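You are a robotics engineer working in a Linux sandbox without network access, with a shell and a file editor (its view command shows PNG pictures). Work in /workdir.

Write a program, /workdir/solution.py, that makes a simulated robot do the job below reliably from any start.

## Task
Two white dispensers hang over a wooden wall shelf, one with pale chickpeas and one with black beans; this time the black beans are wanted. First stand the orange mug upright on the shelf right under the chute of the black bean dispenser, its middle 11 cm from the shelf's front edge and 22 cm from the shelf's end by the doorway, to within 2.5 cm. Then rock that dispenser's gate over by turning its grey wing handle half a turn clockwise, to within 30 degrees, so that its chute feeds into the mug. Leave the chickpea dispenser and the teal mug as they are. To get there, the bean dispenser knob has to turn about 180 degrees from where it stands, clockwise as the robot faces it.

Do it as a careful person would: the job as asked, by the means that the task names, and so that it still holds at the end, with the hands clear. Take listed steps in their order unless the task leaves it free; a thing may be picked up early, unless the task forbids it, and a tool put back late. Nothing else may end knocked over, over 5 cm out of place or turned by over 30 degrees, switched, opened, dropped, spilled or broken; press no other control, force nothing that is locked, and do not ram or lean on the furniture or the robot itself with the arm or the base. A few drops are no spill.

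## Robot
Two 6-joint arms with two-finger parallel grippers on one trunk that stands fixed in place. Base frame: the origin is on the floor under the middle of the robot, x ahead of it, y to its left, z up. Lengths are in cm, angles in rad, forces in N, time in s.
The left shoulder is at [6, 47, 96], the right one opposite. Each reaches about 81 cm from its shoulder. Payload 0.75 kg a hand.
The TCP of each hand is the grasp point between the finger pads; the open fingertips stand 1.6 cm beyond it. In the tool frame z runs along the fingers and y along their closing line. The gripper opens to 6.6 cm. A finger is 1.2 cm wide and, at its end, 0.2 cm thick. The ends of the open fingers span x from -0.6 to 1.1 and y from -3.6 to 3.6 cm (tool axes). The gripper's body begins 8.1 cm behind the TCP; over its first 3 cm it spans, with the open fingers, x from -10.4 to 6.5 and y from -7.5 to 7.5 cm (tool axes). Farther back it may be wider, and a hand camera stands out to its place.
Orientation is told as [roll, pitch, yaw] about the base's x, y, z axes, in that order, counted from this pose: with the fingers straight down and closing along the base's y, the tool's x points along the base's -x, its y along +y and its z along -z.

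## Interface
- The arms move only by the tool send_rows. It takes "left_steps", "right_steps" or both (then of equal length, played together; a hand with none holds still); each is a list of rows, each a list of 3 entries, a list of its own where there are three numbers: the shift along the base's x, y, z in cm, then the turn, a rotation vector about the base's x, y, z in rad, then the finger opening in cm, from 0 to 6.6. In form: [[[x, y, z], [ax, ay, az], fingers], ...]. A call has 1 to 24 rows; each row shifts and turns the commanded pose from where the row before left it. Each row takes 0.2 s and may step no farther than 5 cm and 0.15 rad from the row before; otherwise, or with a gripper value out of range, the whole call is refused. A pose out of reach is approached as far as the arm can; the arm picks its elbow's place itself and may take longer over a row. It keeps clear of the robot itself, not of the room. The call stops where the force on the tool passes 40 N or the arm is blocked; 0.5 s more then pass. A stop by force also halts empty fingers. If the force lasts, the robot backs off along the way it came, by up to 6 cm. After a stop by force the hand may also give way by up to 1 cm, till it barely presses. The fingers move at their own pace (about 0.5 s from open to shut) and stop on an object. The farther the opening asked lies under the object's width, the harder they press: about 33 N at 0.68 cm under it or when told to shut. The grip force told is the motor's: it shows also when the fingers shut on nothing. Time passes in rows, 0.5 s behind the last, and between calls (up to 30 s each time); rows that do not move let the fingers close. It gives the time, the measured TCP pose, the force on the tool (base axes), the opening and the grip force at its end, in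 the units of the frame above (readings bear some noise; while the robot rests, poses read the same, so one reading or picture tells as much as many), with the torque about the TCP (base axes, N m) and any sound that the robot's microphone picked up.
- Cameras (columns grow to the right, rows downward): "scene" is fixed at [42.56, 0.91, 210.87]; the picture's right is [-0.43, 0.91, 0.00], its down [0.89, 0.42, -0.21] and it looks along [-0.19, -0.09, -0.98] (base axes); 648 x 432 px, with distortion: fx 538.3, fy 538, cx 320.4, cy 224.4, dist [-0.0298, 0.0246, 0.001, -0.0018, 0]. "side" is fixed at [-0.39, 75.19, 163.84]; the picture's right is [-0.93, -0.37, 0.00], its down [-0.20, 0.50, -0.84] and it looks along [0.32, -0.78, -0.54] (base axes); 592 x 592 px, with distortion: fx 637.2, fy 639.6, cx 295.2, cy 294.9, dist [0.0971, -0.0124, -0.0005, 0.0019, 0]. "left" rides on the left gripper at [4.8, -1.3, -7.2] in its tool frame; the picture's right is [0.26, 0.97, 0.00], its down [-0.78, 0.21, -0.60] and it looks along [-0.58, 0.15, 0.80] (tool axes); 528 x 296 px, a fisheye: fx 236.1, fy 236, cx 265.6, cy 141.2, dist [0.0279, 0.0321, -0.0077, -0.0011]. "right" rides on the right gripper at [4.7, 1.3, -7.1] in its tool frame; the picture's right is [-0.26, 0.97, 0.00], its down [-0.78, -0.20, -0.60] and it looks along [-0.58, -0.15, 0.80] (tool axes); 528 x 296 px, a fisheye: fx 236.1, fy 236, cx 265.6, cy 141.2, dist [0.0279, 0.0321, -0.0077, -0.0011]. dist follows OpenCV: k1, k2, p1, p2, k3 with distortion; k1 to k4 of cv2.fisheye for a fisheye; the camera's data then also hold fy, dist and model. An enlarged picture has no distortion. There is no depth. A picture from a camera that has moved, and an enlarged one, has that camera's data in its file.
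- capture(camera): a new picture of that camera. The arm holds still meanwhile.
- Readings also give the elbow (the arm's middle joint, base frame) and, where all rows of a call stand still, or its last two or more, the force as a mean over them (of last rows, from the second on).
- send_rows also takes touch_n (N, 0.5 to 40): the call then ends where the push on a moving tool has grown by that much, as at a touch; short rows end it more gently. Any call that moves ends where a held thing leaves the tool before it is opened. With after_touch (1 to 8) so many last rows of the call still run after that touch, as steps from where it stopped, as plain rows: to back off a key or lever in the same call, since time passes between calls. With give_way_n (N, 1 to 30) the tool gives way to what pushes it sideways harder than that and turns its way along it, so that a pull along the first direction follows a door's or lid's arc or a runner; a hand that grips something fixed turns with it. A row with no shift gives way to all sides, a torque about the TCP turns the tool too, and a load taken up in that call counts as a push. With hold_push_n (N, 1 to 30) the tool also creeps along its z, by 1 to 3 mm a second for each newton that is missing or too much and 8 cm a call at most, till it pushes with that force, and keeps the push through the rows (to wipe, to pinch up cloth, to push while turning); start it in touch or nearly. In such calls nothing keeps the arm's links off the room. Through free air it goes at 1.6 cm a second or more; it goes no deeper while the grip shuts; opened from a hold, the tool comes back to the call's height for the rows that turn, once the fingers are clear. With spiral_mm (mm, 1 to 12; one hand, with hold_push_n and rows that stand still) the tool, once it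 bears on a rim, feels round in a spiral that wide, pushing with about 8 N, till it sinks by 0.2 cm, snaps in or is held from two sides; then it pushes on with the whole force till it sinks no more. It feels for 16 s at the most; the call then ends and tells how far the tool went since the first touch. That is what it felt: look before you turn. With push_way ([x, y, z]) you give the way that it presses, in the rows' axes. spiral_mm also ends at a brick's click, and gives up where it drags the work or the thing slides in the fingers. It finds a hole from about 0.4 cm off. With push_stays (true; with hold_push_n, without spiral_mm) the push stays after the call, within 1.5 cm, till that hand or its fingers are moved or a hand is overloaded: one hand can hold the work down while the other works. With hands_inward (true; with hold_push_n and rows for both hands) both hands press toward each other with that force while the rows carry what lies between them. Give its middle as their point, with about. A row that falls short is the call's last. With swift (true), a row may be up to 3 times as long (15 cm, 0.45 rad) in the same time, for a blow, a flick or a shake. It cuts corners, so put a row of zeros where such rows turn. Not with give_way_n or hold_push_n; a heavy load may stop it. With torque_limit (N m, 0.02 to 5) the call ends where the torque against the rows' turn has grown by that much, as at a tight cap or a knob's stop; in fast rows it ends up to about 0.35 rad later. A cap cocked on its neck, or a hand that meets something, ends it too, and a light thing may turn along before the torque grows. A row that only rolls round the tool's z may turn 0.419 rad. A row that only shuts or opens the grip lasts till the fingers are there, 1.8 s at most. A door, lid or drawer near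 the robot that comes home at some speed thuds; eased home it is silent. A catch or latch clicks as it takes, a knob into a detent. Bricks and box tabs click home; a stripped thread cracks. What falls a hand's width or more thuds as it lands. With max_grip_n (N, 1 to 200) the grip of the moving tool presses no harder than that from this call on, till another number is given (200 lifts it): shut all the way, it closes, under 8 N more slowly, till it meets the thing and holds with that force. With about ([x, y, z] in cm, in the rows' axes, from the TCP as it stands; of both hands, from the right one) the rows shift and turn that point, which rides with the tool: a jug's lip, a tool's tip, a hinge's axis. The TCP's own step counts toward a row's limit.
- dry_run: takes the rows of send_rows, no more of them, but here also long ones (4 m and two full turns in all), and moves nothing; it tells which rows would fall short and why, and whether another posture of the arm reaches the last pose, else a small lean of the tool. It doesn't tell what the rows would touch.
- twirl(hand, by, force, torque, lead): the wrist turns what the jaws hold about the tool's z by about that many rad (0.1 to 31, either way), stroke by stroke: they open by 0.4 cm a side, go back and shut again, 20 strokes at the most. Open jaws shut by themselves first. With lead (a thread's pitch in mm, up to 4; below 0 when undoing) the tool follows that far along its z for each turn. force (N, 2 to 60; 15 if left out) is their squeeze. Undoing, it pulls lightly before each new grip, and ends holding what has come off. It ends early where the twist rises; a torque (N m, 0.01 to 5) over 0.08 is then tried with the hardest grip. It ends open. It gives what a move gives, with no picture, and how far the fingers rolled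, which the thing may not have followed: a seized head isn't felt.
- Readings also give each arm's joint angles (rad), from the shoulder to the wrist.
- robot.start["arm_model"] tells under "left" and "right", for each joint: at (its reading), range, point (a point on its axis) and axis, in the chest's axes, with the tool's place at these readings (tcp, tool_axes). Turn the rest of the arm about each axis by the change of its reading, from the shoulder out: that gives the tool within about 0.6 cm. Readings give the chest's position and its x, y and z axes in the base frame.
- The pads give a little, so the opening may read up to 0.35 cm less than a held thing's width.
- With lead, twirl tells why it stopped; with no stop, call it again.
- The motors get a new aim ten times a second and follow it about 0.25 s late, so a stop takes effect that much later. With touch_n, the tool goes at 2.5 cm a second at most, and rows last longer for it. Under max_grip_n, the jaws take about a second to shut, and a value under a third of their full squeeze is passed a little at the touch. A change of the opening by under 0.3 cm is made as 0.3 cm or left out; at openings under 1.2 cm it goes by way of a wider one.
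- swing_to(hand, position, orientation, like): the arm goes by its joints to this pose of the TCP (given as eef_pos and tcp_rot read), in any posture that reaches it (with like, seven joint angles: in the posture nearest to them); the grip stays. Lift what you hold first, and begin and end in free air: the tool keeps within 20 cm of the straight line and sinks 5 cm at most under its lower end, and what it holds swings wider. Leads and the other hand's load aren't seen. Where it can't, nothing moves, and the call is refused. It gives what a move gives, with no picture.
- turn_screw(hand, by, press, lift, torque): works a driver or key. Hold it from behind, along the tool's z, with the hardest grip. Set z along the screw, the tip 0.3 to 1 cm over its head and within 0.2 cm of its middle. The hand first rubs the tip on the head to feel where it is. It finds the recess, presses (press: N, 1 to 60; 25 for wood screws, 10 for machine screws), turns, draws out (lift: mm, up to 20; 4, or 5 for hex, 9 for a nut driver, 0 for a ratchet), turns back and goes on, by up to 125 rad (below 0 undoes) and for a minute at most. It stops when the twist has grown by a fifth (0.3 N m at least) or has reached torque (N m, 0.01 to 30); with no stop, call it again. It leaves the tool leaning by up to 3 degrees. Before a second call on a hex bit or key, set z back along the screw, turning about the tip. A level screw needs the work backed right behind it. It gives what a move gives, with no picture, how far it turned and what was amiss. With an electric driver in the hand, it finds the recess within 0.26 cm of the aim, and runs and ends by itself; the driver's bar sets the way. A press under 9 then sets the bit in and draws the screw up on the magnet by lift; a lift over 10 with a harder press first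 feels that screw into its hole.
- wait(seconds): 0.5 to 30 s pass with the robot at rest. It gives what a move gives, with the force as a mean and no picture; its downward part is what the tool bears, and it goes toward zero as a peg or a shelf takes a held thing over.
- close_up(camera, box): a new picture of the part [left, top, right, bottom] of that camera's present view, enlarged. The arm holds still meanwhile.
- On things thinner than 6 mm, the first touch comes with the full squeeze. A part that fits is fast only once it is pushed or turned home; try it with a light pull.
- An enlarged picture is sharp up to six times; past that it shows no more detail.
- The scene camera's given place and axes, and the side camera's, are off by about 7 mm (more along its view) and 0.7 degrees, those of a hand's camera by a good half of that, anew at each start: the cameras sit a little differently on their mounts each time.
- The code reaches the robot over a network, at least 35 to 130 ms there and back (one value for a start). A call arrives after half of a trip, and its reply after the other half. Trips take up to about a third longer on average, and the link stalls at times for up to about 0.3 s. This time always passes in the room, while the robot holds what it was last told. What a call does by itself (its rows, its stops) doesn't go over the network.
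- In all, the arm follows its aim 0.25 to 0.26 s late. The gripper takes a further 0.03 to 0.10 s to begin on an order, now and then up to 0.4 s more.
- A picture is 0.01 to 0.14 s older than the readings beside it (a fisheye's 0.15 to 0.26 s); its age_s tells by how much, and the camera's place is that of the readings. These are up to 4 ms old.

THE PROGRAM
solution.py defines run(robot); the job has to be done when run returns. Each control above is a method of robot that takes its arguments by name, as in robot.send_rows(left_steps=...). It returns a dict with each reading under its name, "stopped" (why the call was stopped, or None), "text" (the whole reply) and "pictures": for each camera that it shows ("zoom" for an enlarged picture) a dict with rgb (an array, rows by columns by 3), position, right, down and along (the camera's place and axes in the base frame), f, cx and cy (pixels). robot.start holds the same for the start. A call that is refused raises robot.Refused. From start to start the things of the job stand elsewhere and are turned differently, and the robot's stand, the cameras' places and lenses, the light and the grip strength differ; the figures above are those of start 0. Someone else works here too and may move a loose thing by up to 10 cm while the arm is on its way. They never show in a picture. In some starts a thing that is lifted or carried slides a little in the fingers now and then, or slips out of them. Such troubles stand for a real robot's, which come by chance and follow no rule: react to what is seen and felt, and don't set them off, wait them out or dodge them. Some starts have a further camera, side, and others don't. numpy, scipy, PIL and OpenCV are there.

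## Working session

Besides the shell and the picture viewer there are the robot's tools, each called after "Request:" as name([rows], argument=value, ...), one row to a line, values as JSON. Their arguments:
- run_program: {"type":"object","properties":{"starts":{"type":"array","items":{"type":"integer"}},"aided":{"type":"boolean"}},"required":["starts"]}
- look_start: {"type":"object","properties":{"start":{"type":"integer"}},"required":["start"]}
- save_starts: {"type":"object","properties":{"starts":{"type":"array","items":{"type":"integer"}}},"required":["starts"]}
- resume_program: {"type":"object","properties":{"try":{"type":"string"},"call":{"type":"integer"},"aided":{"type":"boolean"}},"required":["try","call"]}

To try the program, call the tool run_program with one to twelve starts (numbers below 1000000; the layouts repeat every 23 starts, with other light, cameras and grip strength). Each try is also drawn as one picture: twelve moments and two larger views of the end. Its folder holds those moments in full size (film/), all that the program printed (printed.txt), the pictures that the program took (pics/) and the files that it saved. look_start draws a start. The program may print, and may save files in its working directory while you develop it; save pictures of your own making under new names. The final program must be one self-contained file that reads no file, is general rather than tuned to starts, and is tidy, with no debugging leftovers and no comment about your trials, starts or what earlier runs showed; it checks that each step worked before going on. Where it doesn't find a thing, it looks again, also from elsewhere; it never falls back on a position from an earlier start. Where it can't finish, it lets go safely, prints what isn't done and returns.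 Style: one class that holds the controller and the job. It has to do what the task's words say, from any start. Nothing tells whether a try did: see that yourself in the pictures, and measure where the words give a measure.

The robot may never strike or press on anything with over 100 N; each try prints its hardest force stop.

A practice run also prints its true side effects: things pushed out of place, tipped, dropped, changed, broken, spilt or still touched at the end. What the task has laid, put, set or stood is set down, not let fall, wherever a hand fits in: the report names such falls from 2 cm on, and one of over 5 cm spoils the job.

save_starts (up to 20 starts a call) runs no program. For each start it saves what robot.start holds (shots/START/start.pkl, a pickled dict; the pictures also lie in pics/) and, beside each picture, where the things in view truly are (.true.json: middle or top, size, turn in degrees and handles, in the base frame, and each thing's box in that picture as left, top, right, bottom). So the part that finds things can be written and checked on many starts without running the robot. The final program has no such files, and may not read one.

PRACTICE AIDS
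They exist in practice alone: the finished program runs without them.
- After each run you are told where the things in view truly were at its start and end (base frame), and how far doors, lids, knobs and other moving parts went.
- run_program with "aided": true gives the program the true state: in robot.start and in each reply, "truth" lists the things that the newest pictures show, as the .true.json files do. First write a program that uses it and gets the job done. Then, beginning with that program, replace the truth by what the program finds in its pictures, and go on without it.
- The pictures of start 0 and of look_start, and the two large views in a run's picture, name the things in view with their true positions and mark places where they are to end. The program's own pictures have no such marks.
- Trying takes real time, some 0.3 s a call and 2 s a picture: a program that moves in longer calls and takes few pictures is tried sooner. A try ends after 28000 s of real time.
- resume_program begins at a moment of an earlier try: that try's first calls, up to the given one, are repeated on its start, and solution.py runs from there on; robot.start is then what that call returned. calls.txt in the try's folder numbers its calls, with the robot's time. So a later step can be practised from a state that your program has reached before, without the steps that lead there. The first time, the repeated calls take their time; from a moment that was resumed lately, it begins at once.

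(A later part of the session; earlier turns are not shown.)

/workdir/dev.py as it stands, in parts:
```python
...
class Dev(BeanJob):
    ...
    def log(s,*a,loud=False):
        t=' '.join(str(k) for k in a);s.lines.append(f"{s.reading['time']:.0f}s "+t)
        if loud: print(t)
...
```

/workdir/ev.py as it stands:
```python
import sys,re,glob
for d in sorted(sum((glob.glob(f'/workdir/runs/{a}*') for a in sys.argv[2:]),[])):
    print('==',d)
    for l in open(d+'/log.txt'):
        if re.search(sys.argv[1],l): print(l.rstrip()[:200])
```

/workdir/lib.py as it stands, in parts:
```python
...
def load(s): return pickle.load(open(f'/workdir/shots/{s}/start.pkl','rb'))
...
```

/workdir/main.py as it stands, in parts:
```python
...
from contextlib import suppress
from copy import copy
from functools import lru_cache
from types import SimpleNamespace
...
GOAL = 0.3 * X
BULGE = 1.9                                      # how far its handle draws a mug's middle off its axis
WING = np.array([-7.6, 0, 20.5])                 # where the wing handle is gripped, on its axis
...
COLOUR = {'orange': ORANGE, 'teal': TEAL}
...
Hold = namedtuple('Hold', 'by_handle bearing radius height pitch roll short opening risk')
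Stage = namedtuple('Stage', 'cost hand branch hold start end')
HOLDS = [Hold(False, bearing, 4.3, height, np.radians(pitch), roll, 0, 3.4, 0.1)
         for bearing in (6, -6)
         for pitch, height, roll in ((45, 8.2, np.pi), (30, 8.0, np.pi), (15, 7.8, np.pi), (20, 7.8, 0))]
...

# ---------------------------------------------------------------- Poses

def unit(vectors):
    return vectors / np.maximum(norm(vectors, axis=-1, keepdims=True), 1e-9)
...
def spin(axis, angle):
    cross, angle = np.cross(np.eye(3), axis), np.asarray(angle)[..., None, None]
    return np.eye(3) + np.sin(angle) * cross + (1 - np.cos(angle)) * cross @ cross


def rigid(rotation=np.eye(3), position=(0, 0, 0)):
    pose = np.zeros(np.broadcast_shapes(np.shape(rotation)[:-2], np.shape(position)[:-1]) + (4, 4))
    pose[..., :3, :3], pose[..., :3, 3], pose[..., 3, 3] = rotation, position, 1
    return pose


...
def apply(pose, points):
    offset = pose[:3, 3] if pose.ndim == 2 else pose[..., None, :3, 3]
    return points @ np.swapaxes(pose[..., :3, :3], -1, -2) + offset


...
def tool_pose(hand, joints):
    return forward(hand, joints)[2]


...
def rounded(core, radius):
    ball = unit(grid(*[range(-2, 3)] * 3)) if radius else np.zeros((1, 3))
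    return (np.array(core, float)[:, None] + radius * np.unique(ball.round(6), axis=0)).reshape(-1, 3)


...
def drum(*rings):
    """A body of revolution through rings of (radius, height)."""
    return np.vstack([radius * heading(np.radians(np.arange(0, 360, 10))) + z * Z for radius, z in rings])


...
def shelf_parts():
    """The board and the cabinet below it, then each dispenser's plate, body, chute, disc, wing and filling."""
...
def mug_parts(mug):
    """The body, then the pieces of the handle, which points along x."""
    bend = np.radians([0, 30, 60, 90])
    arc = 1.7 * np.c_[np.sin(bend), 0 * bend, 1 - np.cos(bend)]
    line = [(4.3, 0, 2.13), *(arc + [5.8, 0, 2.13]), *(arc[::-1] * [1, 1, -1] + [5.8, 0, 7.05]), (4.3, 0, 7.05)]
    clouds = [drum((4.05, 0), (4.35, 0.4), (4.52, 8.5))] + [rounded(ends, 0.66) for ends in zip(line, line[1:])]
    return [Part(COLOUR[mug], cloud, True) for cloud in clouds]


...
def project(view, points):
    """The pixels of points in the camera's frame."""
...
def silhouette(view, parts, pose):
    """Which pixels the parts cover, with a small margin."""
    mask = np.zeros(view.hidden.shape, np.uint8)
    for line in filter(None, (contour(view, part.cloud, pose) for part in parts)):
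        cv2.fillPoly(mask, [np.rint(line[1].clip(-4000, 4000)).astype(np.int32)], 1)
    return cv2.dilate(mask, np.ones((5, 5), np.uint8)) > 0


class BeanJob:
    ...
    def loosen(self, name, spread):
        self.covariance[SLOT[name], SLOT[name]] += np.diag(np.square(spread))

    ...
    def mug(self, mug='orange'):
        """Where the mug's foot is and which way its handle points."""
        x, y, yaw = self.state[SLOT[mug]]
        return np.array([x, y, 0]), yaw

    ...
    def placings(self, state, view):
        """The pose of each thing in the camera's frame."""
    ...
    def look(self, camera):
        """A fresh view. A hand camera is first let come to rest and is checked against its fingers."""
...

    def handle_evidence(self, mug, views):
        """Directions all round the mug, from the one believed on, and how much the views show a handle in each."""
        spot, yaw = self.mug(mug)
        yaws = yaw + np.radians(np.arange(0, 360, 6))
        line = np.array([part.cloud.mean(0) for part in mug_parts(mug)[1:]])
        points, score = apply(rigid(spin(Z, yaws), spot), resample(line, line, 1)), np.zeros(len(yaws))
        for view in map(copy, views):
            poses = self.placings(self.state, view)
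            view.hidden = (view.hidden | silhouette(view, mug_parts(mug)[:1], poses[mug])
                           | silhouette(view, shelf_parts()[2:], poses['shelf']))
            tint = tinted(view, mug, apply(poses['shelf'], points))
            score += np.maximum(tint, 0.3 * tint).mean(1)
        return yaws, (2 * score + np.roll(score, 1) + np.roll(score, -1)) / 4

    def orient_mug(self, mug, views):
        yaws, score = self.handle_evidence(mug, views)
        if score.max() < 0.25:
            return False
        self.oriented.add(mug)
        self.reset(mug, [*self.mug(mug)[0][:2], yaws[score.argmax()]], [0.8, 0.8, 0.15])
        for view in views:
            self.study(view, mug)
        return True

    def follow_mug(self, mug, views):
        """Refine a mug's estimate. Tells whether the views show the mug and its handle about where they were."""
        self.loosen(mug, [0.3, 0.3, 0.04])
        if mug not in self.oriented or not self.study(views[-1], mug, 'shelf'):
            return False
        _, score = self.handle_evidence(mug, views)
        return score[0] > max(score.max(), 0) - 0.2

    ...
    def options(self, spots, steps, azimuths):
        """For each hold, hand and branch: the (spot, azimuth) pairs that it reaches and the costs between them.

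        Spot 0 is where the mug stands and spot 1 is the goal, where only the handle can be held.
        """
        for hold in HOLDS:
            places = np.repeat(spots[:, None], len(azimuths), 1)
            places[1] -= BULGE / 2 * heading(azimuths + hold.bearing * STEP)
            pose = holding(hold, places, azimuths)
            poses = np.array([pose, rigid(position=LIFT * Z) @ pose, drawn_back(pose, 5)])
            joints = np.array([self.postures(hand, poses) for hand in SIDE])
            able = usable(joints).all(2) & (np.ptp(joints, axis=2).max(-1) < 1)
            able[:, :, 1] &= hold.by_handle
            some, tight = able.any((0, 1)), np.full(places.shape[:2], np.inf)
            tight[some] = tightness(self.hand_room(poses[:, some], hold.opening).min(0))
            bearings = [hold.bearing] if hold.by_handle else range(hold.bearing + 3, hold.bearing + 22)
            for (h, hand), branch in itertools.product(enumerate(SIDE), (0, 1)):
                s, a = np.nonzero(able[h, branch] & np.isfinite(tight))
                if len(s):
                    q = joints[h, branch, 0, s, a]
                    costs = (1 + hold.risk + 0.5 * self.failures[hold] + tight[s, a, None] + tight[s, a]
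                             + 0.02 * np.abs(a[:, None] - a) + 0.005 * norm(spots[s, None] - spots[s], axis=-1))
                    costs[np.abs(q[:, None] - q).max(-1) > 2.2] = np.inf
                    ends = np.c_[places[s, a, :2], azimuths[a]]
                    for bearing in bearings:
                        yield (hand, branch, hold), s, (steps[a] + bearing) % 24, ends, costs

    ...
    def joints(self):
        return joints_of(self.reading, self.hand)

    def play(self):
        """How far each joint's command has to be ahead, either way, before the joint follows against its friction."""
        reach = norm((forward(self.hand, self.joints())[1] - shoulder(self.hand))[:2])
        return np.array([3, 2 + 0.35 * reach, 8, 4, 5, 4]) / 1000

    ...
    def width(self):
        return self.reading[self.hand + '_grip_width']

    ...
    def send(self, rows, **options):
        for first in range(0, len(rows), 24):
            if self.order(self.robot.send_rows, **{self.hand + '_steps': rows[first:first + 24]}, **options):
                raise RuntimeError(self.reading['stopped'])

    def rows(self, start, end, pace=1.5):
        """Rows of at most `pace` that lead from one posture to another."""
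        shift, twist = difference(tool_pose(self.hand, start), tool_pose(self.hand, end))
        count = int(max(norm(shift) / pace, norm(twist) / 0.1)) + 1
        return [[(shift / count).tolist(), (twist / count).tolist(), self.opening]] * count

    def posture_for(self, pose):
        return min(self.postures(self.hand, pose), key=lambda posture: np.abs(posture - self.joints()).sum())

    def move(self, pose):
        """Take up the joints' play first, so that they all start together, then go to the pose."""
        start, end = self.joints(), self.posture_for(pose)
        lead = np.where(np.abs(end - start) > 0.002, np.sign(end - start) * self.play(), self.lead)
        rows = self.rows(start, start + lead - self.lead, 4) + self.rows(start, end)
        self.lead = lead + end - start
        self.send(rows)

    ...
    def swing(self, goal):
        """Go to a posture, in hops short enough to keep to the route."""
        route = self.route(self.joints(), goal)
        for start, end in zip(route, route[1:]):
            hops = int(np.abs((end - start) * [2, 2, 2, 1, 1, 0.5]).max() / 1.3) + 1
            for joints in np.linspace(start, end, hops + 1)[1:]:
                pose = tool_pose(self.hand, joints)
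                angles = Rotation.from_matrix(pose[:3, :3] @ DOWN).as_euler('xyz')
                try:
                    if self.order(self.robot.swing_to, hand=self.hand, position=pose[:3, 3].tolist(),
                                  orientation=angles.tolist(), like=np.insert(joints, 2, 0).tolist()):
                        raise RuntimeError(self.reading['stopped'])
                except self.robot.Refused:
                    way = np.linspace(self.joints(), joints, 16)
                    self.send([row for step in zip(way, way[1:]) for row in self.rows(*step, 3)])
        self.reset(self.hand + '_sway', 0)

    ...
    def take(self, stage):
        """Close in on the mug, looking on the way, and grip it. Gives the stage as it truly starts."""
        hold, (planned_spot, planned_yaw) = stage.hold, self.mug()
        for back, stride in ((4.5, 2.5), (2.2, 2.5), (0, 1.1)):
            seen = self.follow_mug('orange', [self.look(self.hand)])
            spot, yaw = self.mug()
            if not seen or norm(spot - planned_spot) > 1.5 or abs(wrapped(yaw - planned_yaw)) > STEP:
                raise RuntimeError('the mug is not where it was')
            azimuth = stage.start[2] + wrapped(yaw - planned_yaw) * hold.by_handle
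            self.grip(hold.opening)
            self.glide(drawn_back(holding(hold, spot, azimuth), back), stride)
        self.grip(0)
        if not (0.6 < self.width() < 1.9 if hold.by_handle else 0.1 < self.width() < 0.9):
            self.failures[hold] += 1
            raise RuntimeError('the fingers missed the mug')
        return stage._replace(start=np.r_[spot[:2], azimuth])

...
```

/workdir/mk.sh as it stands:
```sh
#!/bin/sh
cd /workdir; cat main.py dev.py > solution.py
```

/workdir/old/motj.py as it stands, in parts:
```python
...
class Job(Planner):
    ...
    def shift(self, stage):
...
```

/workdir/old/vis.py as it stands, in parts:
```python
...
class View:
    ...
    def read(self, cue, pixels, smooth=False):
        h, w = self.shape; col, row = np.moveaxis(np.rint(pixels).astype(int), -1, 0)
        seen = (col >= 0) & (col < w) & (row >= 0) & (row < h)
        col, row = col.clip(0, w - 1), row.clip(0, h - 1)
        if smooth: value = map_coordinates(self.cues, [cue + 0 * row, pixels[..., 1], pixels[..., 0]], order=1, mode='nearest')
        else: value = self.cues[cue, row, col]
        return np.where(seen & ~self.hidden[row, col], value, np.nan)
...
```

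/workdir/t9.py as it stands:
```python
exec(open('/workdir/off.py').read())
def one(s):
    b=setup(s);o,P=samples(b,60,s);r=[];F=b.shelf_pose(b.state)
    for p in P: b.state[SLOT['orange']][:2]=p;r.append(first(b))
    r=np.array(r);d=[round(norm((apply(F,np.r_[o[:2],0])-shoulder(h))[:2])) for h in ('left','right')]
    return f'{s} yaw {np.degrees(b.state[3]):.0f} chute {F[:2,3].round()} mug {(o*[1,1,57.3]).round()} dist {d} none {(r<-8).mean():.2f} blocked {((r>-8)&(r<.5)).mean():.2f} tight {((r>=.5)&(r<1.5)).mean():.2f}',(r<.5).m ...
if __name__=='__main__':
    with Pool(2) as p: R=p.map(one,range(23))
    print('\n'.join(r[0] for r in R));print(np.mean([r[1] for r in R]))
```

```bash
cd /workdir && python - <<'E'
s=open('main.py').read()
def rep(a,b):
    global s
    assert s.count(a)==1,(s.count(a),a)
    s=s.replace(a,b)
a=s.index('    def handle_evidence(');b=s.index('    def orient_mug(')
s=s[:a]+'''    def handle_evidence(self, mug, views):
        """Directions all round the mug, from the one believed on, and the share of a handle that shows in each."""
        spot, yaw = self.mug(mug)
        yaws, score = yaw + np.radians(np.arange(0, 360, 6)), np.zeros(60)
        for view in views:
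            poses = self.placings(self.state, view)
            hidden = silhouette(view, mug_parts(mug)[:1], poses[mug]) | silhouette(view, shelf_parts()[2:], poses['shelf'])
            tint = np.tanh(2 * view.maps[COLOUR[mug]]) * ~(hidden | view.hidden)
            scale = view.picture['f'] / norm(poses[mug][:3, 3])
            for i, line in enumerate(project(view, apply(poses['shelf'] @ rigid(spin(Z, yaws), spot), HANDLE))):
                mask = cv2.polylines(np.zeros(tint.shape, np.uint8), [np.rint(line).astype(np.int32)], False, 1, round(scale))
                score[i] += np.maximum(tint[mask > 0], 0.3 * tint[mask > 0]).sum() / (10 * scale ** 2)
        return yaws, (2 * score + np.roll(score, 1) + np.roll(score, -1)) / 4

'''+s[b:]
rep('from copy import copy\n','')
rep('''    bend = np.radians([0, 30, 60, 90])
    arc = 1.7 * np.c_[np.sin(bend), 0 * bend, 1 - np.cos(bend)]
    line = [(4.3, 0, 2.13), *(arc + [5.8, 0, 2.13]), *(arc[::-1] * [1, 1, -1] + [5.8, 0, 7.05]), (4.3, 0, 7.05)]
    clouds = [drum((4.05, 0), (4.35, 0.4), (4.52, 8.5))] + [rounded(ends, 0.66) for ends in zip(line, line[1:])]
''','''    clouds = [drum((4.05, 0), (4.35, 0.4), (4.52, 8.5))] + [rounded(ends, 0.66) for ends in zip(HANDLE, HANDLE[1:])]
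''')
rep('''BULGE = 1.9 ''','''HANDLE = np.array([(x, 0, 4.59 + z) for x, z in (            # the middle line of a mug's handle
    (4.3, -2.46), (5.8, -2.46), (6.65, -2.23), (7.27, -1.61), (7.5, -0.76),
    (7.5, 0.76), (7.27, 1.61), (6.65, 2.23), (5.8, 2.46), (4.3, 2.46))])
BULGE = 1.9 ''')
rep('''        return np.array([3, 2 + 0.35 * reach, 8, 4, 5, 4]) / 1000''','''        return np.array([2, 3.5 + 0.35 * reach, 7, 2, 3, 2]) / 1000''')
a=s.index('    def rows(');b=s.index('    def posture_for(')
s=s[:a]+'''    def rows(self, start, end, fewest=4):
        """Rows from one posture to another. They ease in and out, so that the soft joints don't overshoot."""
        count = fewest + int(np.abs(end - start) @ [2, 2, 1.5, 1, 1, 1] / 0.07)
        shares = (1 - np.cos(np.linspace(0, np.pi, count + 1)[:, None])) / 2
        poses = tool_pose(self.hand, start + shares * (end - start))
        return [[shift.tolist(), twist.tolist(), self.opening] for shift, twist in map(difference, poses, poses[1:])]

'''+s[b:]
rep("self.rows(start, start + lead - self.lead, 4)","self.rows(start, start + lead - self.lead, fewest=1)")
rep('''                    way = np.linspace(self.joints(), joints, 16)
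                    self.send([row for step in zip(way, way[1:]) for row in self.rows(*step, 3)])
''','''                    self.send(self.rows(self.joints(), joints))
''')
rep('''                    costs = (1 + hold.risk + 0.5 * self.failures[hold] + tight[s, a, None] + tight[s, a]
''','''                    strain = tight[s, a] + 2 * np.maximum(0.95 - q[:, 2], 0)      # a stretched arm is unsteady
                    costs = (1 + hold.risk + 0.5 * self.failures[hold] + strain[:, None] + strain
''')
open('main.py','w').write(s)
E
sh mk.sh; python -c "import solution"; python t8.py
```

```text
0 [-7.4  10.9  90.01]  | 1.7 L0 h-45/70f -45>-15@1,-1 r3.9/3.9 || r0 n37 [ 1.  0. -0.] up1  3s
1 [-5.3  14.6  90.01]  | 1.8 L0 h-60/62n -30>-30@0,-1 r2.9/2.9 || r0 n37 [ 1.  0. -0.] up1  2s
2 [-2.5  19.   90.01]  | 2.2 L0 h-90/70f 0>15@1,-1 r4.0/2.5 || l1 n37 [ 1.  0. -0.] up1  2s
3 [-1.6   7.   90.01]  | 1.7 L0 h-60/62n -30>-30@0,-1 r2.9/2.9 || r0 n37 [ 1.  0. -0.] up1  2s
4 [-5.4  17.3  90.01]  | 1.7 L0 h-60/70f -30>0@1,-1 r3.9/3.9 || l1 n37 [ 1.  0. -0.] up1  2s
5 [-1.   17.1  90.01]  | 2.1 L0 h-90/70f 0>15@1,-1 r3.1/2.5 || l1 n37 [ 1.  0. -0.] up1  2s
6 [-1.   18.4  90.01]  | 2.1 L0 h-90/70f 0>15@1,-1 r3.1/2.5 || l1 n37 [ 1.  0. -0.] up1  2s
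7 [ 1.   15.1  90.01]  | 4.6 L0 h-90/55f 0>15@-6,12 r2.5/3.7 | 1.2 L0 h-15/62n -60>-45@1,-1 r2.9/2.8 || r0 n37 [ 1.  0. -0.] up1  5s
8 [-7.   16.3  90.01]  | 2.1 L0 h-75/62n -15>-45@-0,-1 r3.4/3.0 || r0 n37 [ 1.  0. -0.] up1  2s
9 [-6.7  15.4  90.01]  | 1.7 L0 h-60/70f -30>0@1,-1 r3.9/3.9 || l1 n37 [ 1.  0. -0.] up1  2s
10 [ 3.9   6.4  90.01]  | 2.9 L0 h-90/62n 0>-45@-0,-1 r2.4/2.0 || l1 n37 [ 1.  0. -0.] up1  2s
11 [-7.64  2.7  90.01]  | 2.3 L0 h-75/70f -15>0@1,-1 r3.9/3.4 || l1 n37 [ 0.99  0.1  -0.1 ] up1  1s
12 [ 3.25  7.93 90.01]  | 3.1 R0 h-90/62n 0>30@-2,4 r3.0/3.4 | 1.1 R0 h-30/70f -30>-15@1,-1 r3.9/3.9 || r0 n37 [ 1.  0. -0.] up1  3s
13 [-4.9  16.4  90.01]  | 1.9 L0 h-60/70f -30>-15@1,-1 r3.9/2.4 || r0 n37 [ 1.  0. -0.] up1  2s
14 [ 1.1  18.2  90.01]  | 2.7 L0 rim-90/45f -15>30@-6,20 r3.1/3.0 | 1.1 L0 h-15/55f -30>-30@1,-1 r3.5/3.5 || l1 n37 [ 1.  0. -0.] up1  5s
15 [-2.34  6.02 90.01]  | 4.2 L0 h-90/70f 0>0@-6,4 r4.0/4.0 | 1.9 L0 h-75/70f -15>0@1,-1 r3.9/3.4 || l1 n37 [ 0.99  0.1  -0.1 ] up1  3s
16 [-7.8  -4.9  90.01]  | 1.7 L0 h-30/62n -60>-30@1,-1 r2.9/2.9 || r0 n37 [ 1.  0. -0.] up1  2s
17 [-4.4  11.7  90.01]  | 1.8 L0 h-60/62n -30>-30@0,-1 r3.2/2.9 || r0 n37 [ 1.  0. -0.] up1  2s
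18 [ 3.5  17.5  90.01]  | 3.6 L0 rim-90/45f -15>0@-6,20 r3.4/6.8 | 1.4 L0 h-45/70f -30>-15@1,-1 r3.9/3.9 || r0 n37 [ 1.  0. -0.] up1  5s
19 [-1.5  13.2  90.01]  | 2.1 L0 h-75/62n -15>-45@-0,-1 r2.5/3.0 || r0 n37 [ 1.  0. -0.] up1  2s
20 [-2.6  16.1  90.01]  | 2.3 L0 h-75/70f -15>0@1,-1 r3.7/3.4 || r0 n37 [ 1.  0. -0.] up1  2s
21 [-2.3  15.6  90.01]  | 2.3 L0 h-75/70f -15>0@1,-1 r3.4/3.4 || r0 n37 [ 1.  0. -0.] up1  2s
22 [-5.3  14.3  90.01]  | 1.7 L0 h-60/70f -30>0@1,-1 r3.9/3.9 || l1 n37 [ 1.  0. -0.] up1  2s
```

Request:
run_program(starts=[0,17,16,11])

```text
start 0: the program ran to its end; ended at 137 s after 83 calls; force stops 0; side effects: none; picture: runs/020_start0/film.png
truly, at the start (base frame, cm): orange beaker middle [41.6, -2.2, 100.3], turned 90.0 degrees; dispenser shelf top [47.4, -1.0, 96.0], turned 90.0 degrees; bean dispenser knob middle [43.2, -15.0, 116.5], turned to 0.0 degrees (shut 0.0, open 360.0); teal beaker middle [49.6, 23.4, 100.3], turned -70.0 degrees; chickpea dispenser knob middle [43.2, 15.0, 116.5], turned to 0.0 degrees (shut 0.0, open 360.0); open bag of peanuts middle [31.0, 75.6, 85.7], turned 0.0 degrees; open bag of peanuts middle [18.0, 75.6, 85.7], turned 0.0 degrees
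truly, at the end (base frame, cm): orange beaker middle [48.8, -14.3, 100.3], turned 109.0 degrees; dispenser shelf top [47.4, -1.0, 96.0], turned 90.0 degrees; bean dispenser knob middle [43.2, -15.0, 116.5], turned to 179.2 degrees (shut 0.0, open 360.0); teal beaker middle [49.6, 23.4, 100.3], turned -70.0 degrees; chickpea dispenser knob middle [43.2, 15.0, 116.5], turned to 0.0 degrees (shut 0.0, open 360.0); open bag of peanuts middle [31.0, 75.6, 85.7], turned 0.0 degrees; open bag of peanuts middle [18.0, 75.6, 85.7], turned 0.0 degrees
truly, parts that move: bean dispenser knob turns from 0 (shut) to 360 (open) degrees: 0 at the start, 0 to 179.2 on the way, 179.2 at the end; chickpea dispenser knob turns from 0 (shut) to 360 (open) degrees: 0 at the start, 0 to 0 on the way, 0 at the end; top left odds drawer slides from 0 (shut) to 188 (open) mm: 0 at the start, 0 to 0 on the way, 0 at the end; top right odds drawer slides from 0 (shut) to 188 (open) mm: 0 at the start, 0 to 0 on the way, 0 at the end
took [-7.5  10.95 88.06] 1.7 R0 h-90/70f -0>15@1,-1 w 0.91 room 4.1 F 22
  released w 0.91 room 2.6 F 25
wing right [  0.37  -1.2  108.31] w 0.99 [-7.48  0.02 20.46]
  turned 179 w 0.99 F 17
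end [  0.41  -1.11 108.27] teal [ 0.02 39.88  0.47]? 137s cpu 11

start 17: the program ran to its end; ended at 163 s after 94 calls; force stops 0; side effects: none; picture: runs/020_start17/film.png
truly, at the start (base frame, cm): orange beaker middle [49.6, 3.6, 100.3], turned 90.0 degrees; dispenser shelf top [52.4, 4.0, 96.0], turned 90.0 degrees; bean dispenser knob middle [48.2, -10.0, 116.5], turned to 0.0 degrees (shut 0.0, open 360.0); chickpea dispenser knob middle [48.2, 20.0, 116.5], turned to 0.0 degrees (shut 0.0, open 360.0); teal beaker middle [54.6, 25.1, 100.3], turned -70.0 degrees; open bag of peanuts middle [36.0, 80.6, 85.7], turned 0.0 degrees; open bag of peanuts middle [23.0, 80.6, 85.7], turned 0.0 degrees
truly, at the end (base frame, cm): orange beaker middle [54.2, -9.0, 100.3], turned 91.0 degrees; dispenser shelf top [52.4, 4.0, 96.0], turned 90.0 degrees; bean dispenser knob middle [48.2, -10.0, 116.5], turned to 178.8 degrees (shut 0.0, open 360.0); chickpea dispenser knob middle [48.2, 20.0, 116.5], turned to 0.0 degrees (shut 0.0, open 360.0); teal beaker middle [54.6, 25.1, 100.3], turned -70.0 degrees; open bag of peanuts middle [36.0, 80.6, 85.7], turned 0.0 degrees
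truly, parts that move: bean dispenser knob turns from 0 (shut) to 360 (open) degrees: 0 at the start, 0 to 178.8 on the way, 178.8 at the end; chickpea dispenser knob turns from 0 (shut) to 360 (open) degrees: 0 at the start, 0 to 0 on the way, 0 at the end; top left odds drawer slides from 0 (shut) to 188 (open) mm: 0 at the start, 0 to 0 on the way, 0 at the end; top right odds drawer slides from 0 (shut) to 188 (open) mm: 0 at the start, 0 to 0 on the way, 0 at the end
took [-4.39 11.55 87.78] 1.4 L0 h-60/62n -30>-30@0,-1 w 0.94 room 3.0 F 14
  released w 0.86 room 2.8 F 24
wing right [ 0.2  -0.93 90.29] w 1.01 [-7.49 -0.01 20.42]
  turned 179 w 1.01 F 14
end [ 0.18 -0.87 90.65] teal [  0.09  36.78 289.76] 163s cpu 17

start 16: the program ran to its end; ended at 175 s after 96 calls; force stops 0; side effects: none; picture: runs/020_start16/film.png
truly, at the start (base frame, cm): orange beaker middle [51.2, -13.0, 100.3], turned 90.0 degrees; dispenser shelf top [57.4, 4.0, 96.0], turned 90.0 degrees; bean dispenser knob middle [53.2, -10.0, 116.5], turned to 0.0 degrees (shut 0.0, open 360.0); chickpea dispenser knob middle [53.2, 20.0, 116.5], turned to 0.0 degrees (shut 0.0, open 360.0); open bag of peanuts middle [28.0, 80.6, 85.7], turned 0.0 degrees; open bag of peanuts middle [41.0, 80.6, 85.7], turned 0.0 degrees
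truly, at the end (base frame, cm): orange beaker middle [59.0, -9.4, 100.3], turned 120.0 degrees; dispenser shelf top [57.4, 4.0, 96.0], turned 90.0 degrees; bean dispenser knob middle [53.2, -10.0, 116.5], turned to 179.7 degrees (shut 0.0, open 360.0); chickpea dispenser knob middle [53.2, 20.0, 116.5], turned to 0.0 degrees (shut 0.0, open 360.0); open bag of peanuts middle [28.0, 80.6, 85.7], turned 0.0 degrees; open bag of peanuts middle [41.0, 80.6, 85.7], turned 0.0 degrees
truly, parts that move: bean dispenser knob turns from 0 (shut) to 360 (open) degrees: 0 at the start, 0 to 179.7 on the way, 179.7 at the end; chickpea dispenser knob turns from 0 (shut) to 360 (open) degrees: 0 at the start, 0 to 0 on the way, 0 at the end; top right odds drawer slides from 0 (shut) to 188 (open) mm: 0 at the start, 0 to 0 on the way, 0 at the end; top left odds drawer slides from 0 (shut) to 188 (open) mm: 0 at the start, 0 to 0 on the way, 0 at the end
REFUSED it found no way there; nothing moved [ 0.97 -0.1   1.12 -1.    1.83 -0.68] [ 1.16  0.26  0.    0.98 -1.32  1.51 -1.16]
took [-7.7  -4.97 90.76] 1.2 L0 h-30/62n -60>-30@1,-1 w 0.96 room 3.0 F 27
  released w 0.96 room 2.8 F 28
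wing right [  0.93  -1.12 119.94] w 1.0 [-7.51 -0.   20.35]
  turned 179 w 1.0 F 10
end [  0.95  -1.05 121.62] teal [  0.03  24.62 288.66] 175s cpu 16

start 11: the program ran to its end; ended at 168 s after 88 calls; force stops 0; side effects: none; picture: runs/020_start11/film.png
truly, at the start (base frame, cm): orange beaker middle [57.2, -1.2, 100.3], turned 45.0 degrees; dispenser shelf top [68.2, 1.1, 96.0], turned 45.0 degrees; bean dispenser knob middle [55.3, -5.8, 116.5], turned to 0.0 degrees (shut 0.0, open 360.0)
truly, at the end (base frame, cm): orange beaker middle [59.7, -9.0, 100.3], turned 75.0 degrees; dispenser shelf top [68.2, 1.1, 96.0], turned 45.0 degrees; bean dispenser knob middle [55.3, -5.8, 116.5], turned to 178.8 degrees (shut 0.0, open 360.0)
truly, parts that move: bean dispenser knob turns from 0 (shut) to 360 (open) degrees: 0 at the start, -0.7 to 178.8 on the way, 178.8 at the end; chickpea dispenser knob turns from 0 (shut) to 360 (open) degrees: 0 at the start, 0 to 0 on the way, 0 at the end; top left odds drawer slides from 0 (shut) to 188 (open) mm: 0 at the start, 0 to 0 on the way, 0 at the end; top right odds drawer slides from 0 (shut) to 188 (open) mm: 0 at the start, 0 to 0 on the way, 0 at the end
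took [-7.56  2.73 90.34] 2.0 L0 h-60/70f -32>-2@1,-1 w 0.88 room 4.0 F 30
  released w 0.88 room 4.0 F 36
wing left [  0.39  -0.81 119.15] w 1.08 [-7.39  0.16 20.29]
  turned 179 w 1.04 F 26
end [  0.39  -0.81 118.73] teal [  0.18  25.63 288.56] 168s cpu 12
```

```bash
cd /workdir && python t12.py 020 | head -6; python ev.py 'evidence' 020 | cut -c1-60 | sed 's/evidence//' | paste - - - | head -40; python - <<'E'
import re,glob,numpy as np
for tag in ('019','020'):
    M=[]
    for f in glob.glob(f'/workdir/runs/{tag}*/log.txt'):
        for l in open(f):
            m=re.search(r'miss \[(.*?)\]',l)
            if m: M.append([float(x) for x in m[1].split()])
    M=np.abs(M);print(tag,len(M),np.percentile(M[:,2],[50,90,99,100]),np.percentile(np.hypot(M[:,0],M[:,1]),[50,90,99,100]).round(2))
E
```

```text
q 1 rev n 12 [-2.6 -2.1  1.3  3.6  4.9] same n 90 [-3.5 -2.2  0.5  2.9  5.6] idle [-3.2  0.   2. ]
q 2 rev n 21 [-9.  -6.  -3.9  2.9  6.2] same n 108 [-7.6 -3.1  0.5  4.7  6.2] idle [-3.9 -1.   0. ]
q 3 rev n 16 [-18.8  -9.2   2.    9.6  18.3] same n 95 [-12.6  -7.9  -0.    4.8  12.7] idle [-19.8   3.    9.2]
q 4 rev n 26 [-16.8  -5.8   2.9  13.4  18.7] same n 94 [-24.6 -13.3  -0.1  10.8  19.9] idle [-10.6  -2.   17. ]
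q 5 rev n 16 [-8.5 -7.  -1.9  2.9  7.5] same n 94 [-7.7 -5.7  0.8  6.2  9.2] idle [-8.4  0.   5.4]
q 6 rev n 24 [-19.9 -11.1   0.8  11.2  14.5] same n 94 [-21.5 -14.    0.4  11.8  20.1] idle [-26.2  -1.    4.8]
== /workdir/runs/020_start0	0s     orange -0.34 max 0.20 at 92	0s     teal -0.14 max -0.01 at 312
8s     orange 0.00 max 0.23 at 89	8s     orange -0.35 max 0.39 at 94	12s     orange 0.06 max 0.06 at 90
20s     orange 0.72 max 0.72 at 89	29s     orange 0.74 max 0.74 at 88	32s     orange 0.72 max 0.72 at 88
83s     orange 0.91 max 0.91 at 107	100s     orange 0.71 max 0.71 at 108	132s     orange 0.74 max 0.74 at 108
== /workdir/runs/020_start11	0s     orange -0.24 max 0.49 at 91	0s     teal -0.09 max 0.55 at 291
8s     orange 0.55 max 0.55 at 88	12s     orange 0.70 max 0.70 at 88	21s     orange 0.62 max 0.62 at 90
32s     orange 0.65 max 0.65 at 91	36s     orange 0.68 max 0.68 at 90	99s     orange 0.66 max 0.66 at 119
122s     orange 0.74 max 0.74 at 119	164s     orange 0.68 max 0.68 at 119	== /workdir/runs/020_start16
0s     orange -0.11 max 0.46 at 87	0s     teal -0.08 max 0.53 at 292	19s     orange 0.78 max 0.78 at 89
22s     orange 0.58 max 0.58 at 90	30s     orange 0.08 max 0.08 at 90	41s     orange 0.04 max 0.08 at 343
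46s     orange 0.19 max 0.28 at 355	104s     orange 0.05 max 0.05 at 121	114s     orange 0.49 max 0.49 at 121
118s     orange 0.71 max 0.71 at 121	136s     orange 0.69 max 0.69 at 120	169s     orange 0.72 max 0.72 at 122
== /workdir/runs/020_start17	0s     orange -0.12 max 0.25 at 90	0s     teal -0.25 max 0.02 at 290
10s     teal 0.01 max 0.40 at 288	10s     orange 0.26 max 0.26 at 90	15s     teal 0.10 max 0.12 at 293
15s     orange 0.63 max 0.63 at 90	26s     orange 0.85 max 0.86 at 83	34s     orange 0.92 max 0.94 at 82
38s     orange 0.98 max 1.02 at 82	91s     orange 0.92 max 0.92 at 90	103s     orange 0.67 max 0.67 at 91
107s     teal 0.13 max 0.14 at 296	107s     orange 0.42 max 0.42 at 91	125s     orange 0.60 max 0.60 at 90
158s     orange 0.64 max 0.64 at 91		
019 492 [0.1    0.39   1.6089 2.8   ] [0.1  0.2  0.53 0.78]
020 135 [0.12   0.352  0.5998 0.65  ] [0.11 0.21 0.38 0.69]
```

View /workdir/runs/020_start17/film.png

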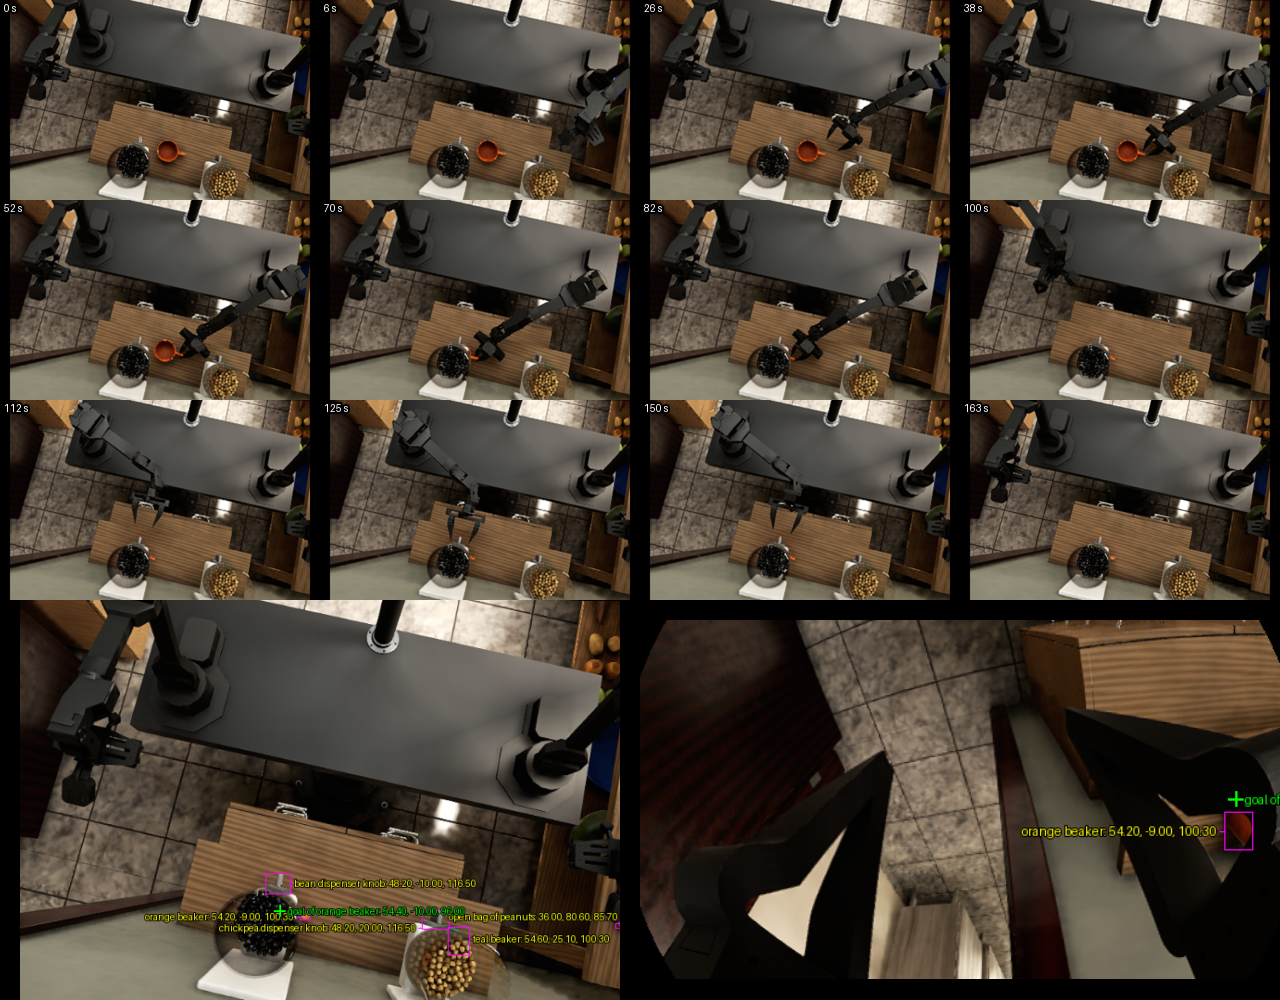

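```bash
cd /workdir && python - <<'E'
import pickle,numpy as np
C,R=pickle.load(open('cover.pkl','rb'));cur=np.array([r[2] for r in R]);M=np.array([r[3] for r in R]);S=np.array([r[0] for r in R])
bad=cur<.5
print({int(s):int((bad&(S==s)).sum()) for s in set(S)})
for k in np.argsort(-((M>.5)&bad[:,None]).sum(0))[:22]:
    g=(M[:,k]>.5)&bad;print(C[k][0],C[k][1],round(C[k][2]),*C[k][3:],g.sum(),{int(s):int((g&(S==s)).sum()) for s in set(S[g])},np.median(M[g,k]).round(1))
E
```

```text
{2: 1, 6: 2, 7: 5, 11: 19, 12: 7, 13: 2, 15: 45, 18: 7, 21: 1}
rim 60 3 8.6 0 33 {2: 1, 6: 2, 7: 5, 11: 4, 12: 7, 13: 2, 15: 4, 18: 7, 21: 1} 2.0
rim 60 0 8.6 0 30 {2: 1, 6: 2, 7: 5, 11: 3, 12: 7, 13: 2, 15: 2, 18: 7, 21: 1} 2.2
h 84 3 4.7 0.9 29 {2: 1, 11: 11, 15: 17} 1.4
rim 52 3 8.4 0 23 {2: 1, 6: 2, 7: 4, 11: 2, 12: 6, 13: 2, 15: 1, 18: 5} 1.3
h 78 0 5.3 0.9 22 {2: 1, 7: 1, 11: 4, 12: 4, 13: 2, 15: 10} 0.8
h 84 3 5.3 0.9 21 {2: 1, 11: 7, 15: 13} 1.4
rim 52 0 8.4 0 19 {6: 1, 7: 4, 12: 7, 13: 2, 18: 5} 1.4
h 74 0 4.7 0.9 17 {2: 1, 11: 8, 12: 4, 15: 4} 1.0
h 78 3 4.7 0.9 16 {2: 1, 11: 3, 15: 12} 2.3
h 74 0 5.3 0.9 16 {2: 1, 11: 8, 12: 3, 15: 4} 1.6
h 84 3 4.7 0 15 {11: 5, 15: 10} 1.4
h 78 3 5.3 0.9 14 {2: 1, 11: 3, 15: 10} 2.3
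h 70 0 4.7 0.9 12 {2: 1, 11: 5, 12: 2, 15: 4} 1.7
h 74 3 4.7 0.9 12 {2: 1, 11: 7, 15: 4} 2.3
h 74 3 5.3 0.9 12 {2: 1, 11: 7, 15: 4} 2.3
h 84 3 5.3 0 11 {11: 2, 15: 9} 1.6
h 74 0 4.7 0 10 {11: 5, 12: 3, 15: 2} 0.8
h 70 0 5.3 0.9 9 {2: 1, 11: 3, 12: 2, 15: 3} 2.3
h 78 0 5.3 0 9 {11: 1, 12: 4, 15: 4} 0.7
h 74 0 5.3 0 7 {11: 4, 12: 3} 1.4
h 74 3 4.7 0 7 {11: 5, 15: 2} 1.8
h 78 0 4.7 0.9 5 {15: 5} 0.6
```

```bash
cd /workdir && python - <<'E'
s=open('main.py').read()
def rep(a,b):
    global s
    assert s.count(a)==1,(s.count(a),a)
    s=s.replace(a,b)
a=s.index('HOLDS = [');b=s.index('\n\n# ---------------------------------------------------------------- Poses')
s=s[:a]+'''HOLDS = [Hold(False, bearing, 4.3, height, np.radians(pitch), np.radians(roll), 0, 3.4, risk)
         for bearing in (6, -6)
         for pitch, roll, height, risk in ((15, 180, 7.8, 0.1), (30, 180, 8.0, 0.1), (45, 180, 8.2, 0.1),
                                           (58, 180, 8.4, 1.5), (20, 0, 7.8, 0.1), (58, 0, 8.7, 1.5))]
HOLDS += [Hold(True, 12 + skew, 7.5, height, np.radians(pitch), np.radians(roll), max(short, 0.07 * abs(skew)),
               max(2.6, 4.2 - 0.4 * abs(skew)), risk + 0.012 * skew ** 2)
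          for skew in range(-6, 7)
          for pitch, roll, height, short, risk in ((55, 180, 4.7, 0, 0), (70, 180, 4.7, 0, 0), (84, 180, 4.7, 0.9, 1.5),
                                                   (62, 0, 4.7, 0, 0.1), (74, 0, 5.1, 0.9, 1.5))]
'''+s[b:]
rep('''            scale = view.picture['f'] / norm(poses[mug][:3, 3])
            for i, line in enumerate(project(view, apply(poses['shelf'] @ rigid(spin(Z, yaws), spot), HANDLE))):
                mask = cv2.polylines(np.zeros(tint.shape, np.uint8), [np.rint(line).astype(np.int32)], False, 1, round(scale))
                score[i] += np.maximum(tint[mask > 0], 0.3 * tint[mask > 0]).sum() / (10 * scale ** 2)
''','''            lines = np.rint(project(view, apply(poses['shelf'] @ rigid(spin(Z, yaws), spot), HANDLE))).astype(np.int32)
            thickness = round(view.picture['f'] / norm(poses[mug][:3, 3]))
            tints = [tint[cv2.polylines(np.zeros(tint.shape, np.uint8), [line], False, 1, thickness) > 0] for line in lines]
            score += np.array([np.maximum(some, 0.3 * some).sum() for some in tints]) / max(*map(len, tints), 10 * thickness)
''')
rep("self.loosen(mug, [0.3, 0.3, 0.04])","self.loosen(mug, [0.3, 0.3, 0.025])")
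rep("if score.max() < 0.25:","if score.max() < 0.2:")
rep("else 0.1 < self.width() < 0.9)","else 0.1 < self.width() < 1.5)")
open('main.py','w').write(s)
E
cat > e8.py <<'E'
FORCE=[lambda h:not h.by_handle and h.risk>1 and h.roll>0]
_plan=Dev.plan;_carry=Dev.carry
def plan(s):
    if not hasattr(s,'done'):
        for h in HOLDS:
            if not FORCE[0](h): s.failures[h]=20
    return _plan(s)
def carry(s,st):
    s.done=1;s.failures.clear();s.look(s.hand);_carry(s,st);s.look(s.hand)
Dev.plan=plan;Dev.carry=carry
E
cat main.py dev.py e8.py > solution.py; python t9.py | tail -24 | awk '{print $1,$(NF-4),$(NF-2),$NF}' | paste - - - -
```

```text
0 0.00 0.00 0.00	1 0.00 0.00 0.00	2 0.00 0.00 0.03	3 0.00 0.00 0.00
4 0.00 0.00 0.00	5 0.00 0.00 0.00	6 0.00 0.00 0.00	7 0.00 0.00 0.00
8 0.00 0.00 0.00	9 0.00 0.00 0.00	10 0.00 0.00 0.00	11 0.00 0.10 0.10
12 0.00 0.00 0.00	13 0.00 0.00 0.00	14 0.00 0.00 0.00	15 0.15 0.10 0.08
16 0.00 0.00 0.00	17 0.00 0.00 0.00	18 0.00 0.00 0.00	19 0.00 0.00 0.00
20 0.00 0.00 0.00	21 0.00 0.00 0.03	22 0.00 0.00 0.00	awk: cmd. line:1: (FILENAME=- FNR=24) fatal: attempt to access field -3
```

Request:
run_program(starts=[18,12,7])

```text
start 18: the program ran to its end; ended at 397 s after 235 calls; force stops 0; side effects: none; picture: runs/021_start18/film.png
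truly, at the start (base frame, cm): orange beaker middle [52.5, 4.4, 100.3], turned 90.0 degrees; dispenser shelf top [47.4, -1.0, 96.0], turned 90.0 degrees; bean dispenser knob middle [43.2, -15.0, 116.5], turned to 0.0 degrees (shut 0.0, open 360.0); teal beaker middle [49.6, 23.8, 100.3], turned -70.0 degrees; chickpea dispenser knob middle [43.2, 15.0, 116.5], turned to 0.0 degrees (shut 0.0, open 360.0); open bag of peanuts middle [31.0, 75.6, 85.7], turned 0.0 degrees; open bag of peanuts middle [18.0, 75.6, 85.7], turned 0.0 degrees
truly, at the end (base frame, cm): orange beaker middle [49.6, -13.6, 100.3], turned 63.0 degrees; dispenser shelf top [47.4, -1.0, 96.0], turned 90.0 degrees; bean dispenser knob middle [43.2, -15.0, 116.5], turned to 179.4 degrees (shut 0.0, open 360.0); teal beaker middle [49.6, 23.8, 100.3], turned -70.0 degrees; chickpea dispenser knob middle [43.2, 15.0, 116.5], turned to 0.0 degrees (shut 0.0, open 360.0); open bag of peanuts middle [31.0, 75.6, 85.7], turned 0.0 degrees; open bag of peanuts middle [18.0, 75.6, 85.7], turned 0.0 degrees
truly, parts that move: bean dispenser knob turns from 0 (shut) to 360 (open) degrees: 0 at the start, 0 to 179.4 on the way, 179.4 at the end; chickpea dispenser knob turns from 0 (shut) to 360 (open) degrees: 0 at the start, 0 to 0 on the way, 0 at the end; top left odds drawer slides from 0 (shut) to 188 (open) mm: 0 at the start, 0 to 0 on the way, 0 at the end; top right odds drawer slides from 0 (shut) to 188 (open) mm: 0 at the start, 0 to 0 on the way, 0 at the end
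  released w 3.4 room 3.2 F 26
Looking again: the mug is not where it was.
took [-0.84 24.57 88.04] 14.2 R0 rim-90/58f 30>30@-6,20 w 0.48 room 4.0 F 24
  released w 0.46 room 2.9 F 29
  released w 6.56 room 9.0 F 23
Looking again: the mug is not where it was.
took [-5.66 19.27 62.47] 2.7 R0 rim90/45f 33>48@-6,12 w 0.72 room 5.9 F 28
  released w 0.68 room 2.5 F 32
took [-6.21 12.2  75.8 ] 2.0 L0 h-75/62n -28>-43@-0,-1 w 0.96 room 3.2 F 15
  released w 0.92 room 2.7 F 28
wing right [-0.34 -0.43 62.95] w 1.0 [-7.55  0.09 20.44]
  turned 179 w 1.0 F 13
end [-0.36 -0.38 62.94] teal [  0.16  40.42 289.99] 397s cpu 47

start 12: the program ran to its end; ended at 315 s after 187 calls; force stops 0; side effects: none; picture: runs/021_start12/film.png
truly, at the start (base frame, cm): orange beaker middle [68.6, -54.7, 100.3], turned 45.0 degrees; dispenser shelf top [68.2, -48.4, 96.0], turned 45.0 degrees; bean dispenser knob middle [55.3, -55.3, 116.5], turned to 0.0 degrees (shut 0.0, open 360.0)
truly, at the end (base frame, cm): orange beaker middle [59.8, -58.9, 100.3], turned 63.0 degrees; dispenser shelf top [68.2, -48.4, 96.0], turned 45.0 degrees; bean dispenser knob middle [55.3, -55.3, 116.5], turned to 179.3 degrees (shut 0.0, open 360.0)
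truly, parts that move: bean dispenser knob turns from 0 (shut) to 360 (open) degrees: 0 at the start, 0 to 179.3 on the way, 179.3 at the end; chickpea dispenser knob turns from 0 (shut) to 360 (open) degrees: 0 at the start, 0 to 0 on the way, 0 at the end; top left odds drawer slides from 0 (shut) to 188 (open) mm: 0 at the start, 0 to 0 on the way, 0 at the end; top right odds drawer slides from 0 (shut) to 188 (open) mm: 0 at the start, 0 to 0 on the way, 0 at the end
  released w 2.6 room 3.7 F 27
Looking again: the mug is not where it was.
took [ 4.41 14.03 89.97] 15.3 R0 rim-90/58f -15>15@-6,-4 w 0.8 room 2.0 F 29
  released w 0.55 room 1.9 F 35
  released w 6.55 room 5.2 F 31
Looking again: the mug is not where it was.
took [-4.69 -4.23 94.98] 1.2 R0 h-45/55f -41>-26@1,-1 w 0.82 room 3.3 F 31
  released w 0.85 room 2.8 F 27
wing right [  0.47  -1.21 108.67] w 1.0 [-7.5   0.04 20.35]
  turned 179 w 1.0 F 18
end [  0.51  -1.18 108.4 ] teal [  0.41  33.58 289.57] 315s cpu 30

start 7: the program ran to its end; ended at 336 s after 193 calls; force stops 0; side effects: none; picture: runs/021_start7/film.png
truly, at the start (base frame, cm): orange beaker middle [55.0, 2.0, 100.3], turned 90.0 degrees; dispenser shelf top [52.4, -1.0, 96.0], turned 90.0 degrees; bean dispenser knob middle [48.2, -15.0, 116.5], turned to 0.0 degrees (shut 0.0, open 360.0); chickpea dispenser knob middle [48.2, 15.0, 116.5], turned to 0.0 degrees (shut 0.0, open 360.0); teal beaker middle [54.6, 19.7, 100.3], turned -70.0 degrees; open bag of peanuts middle [36.0, 75.6, 85.7], turned 0.0 degrees; open bag of peanuts middle [23.0, 75.6, 85.7], turned 0.0 degrees; open bag of peanuts middle [10.0, 75.6, 85.7], turned 0.0 degrees
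truly, at the end (base frame, cm): orange beaker middle [52.8, -14.9, 100.3], turned 149.0 degrees; dispenser shelf top [52.4, -1.0, 96.0], turned 90.0 degrees; bean dispenser knob middle [48.2, -15.0, 116.5], turned to 179.2 degrees (shut 0.0, open 360.0); chickpea dispenser knob middle [48.2, 15.0, 116.5], turned to 0.0 degrees (shut 0.0, open 360.0); teal beaker middle [54.6, 19.7, 100.3], turned -70.0 degrees; open bag of peanuts middle [36.0, 75.6, 85.7], turned 0.0 degrees; open bag of peanuts middle [23.0, 75.6, 85.7], turned 0.0 degrees; open bag of peanuts middle [10.0, 75.6, 85.7], turned 0.0 degrees
truly, parts that move: bean dispenser knob turns from 0 (shut) to 360 (open) degrees: 0 at the start, 0 to 179.2 on the way, 179.2 at the end; chickpea dispenser knob turns from 0 (shut) to 360 (open) degrees: 0 at the start, 0 to 0 on the way, 0 at the end; top left odds drawer slides from 0 (shut) to 188 (open) mm: 0 at the start, 0 to 0 on the way, 0 at the end; top right odds drawer slides from 0 (shut) to 188 (open) mm: 0 at the start, 0 to 0 on the way, 0 at the end
took [ 0.98 15.15 89.71] 14.0 L0 rim-90/58f -30>-0@-6,20 w 0.68 room 3.5 F 24
  released w 0.36 room 4.1 F 32
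took [-5.59 19.28 96.93] 2.4 L0 h-60/70f -25>35@-6,20 w 0.9 room 3.8 F 13
  released w 0.9 room 3.5 F 24
took [ -5.92  19.74 154.03] 1.2 L0 h15/70f -42>-42@1,-0 w 0.76 room 3.9 F 13
  released w 0.76 room 2.8 F 23
wing right [  0.28  -0.97 147.  ] w 1.01 [-7.42 -0.05 20.52]
  turned 179 w 1.01 F 17
end [  0.34  -0.89 147.49] teal [ -0.01  36.41 290.38] 336s cpu 29
```

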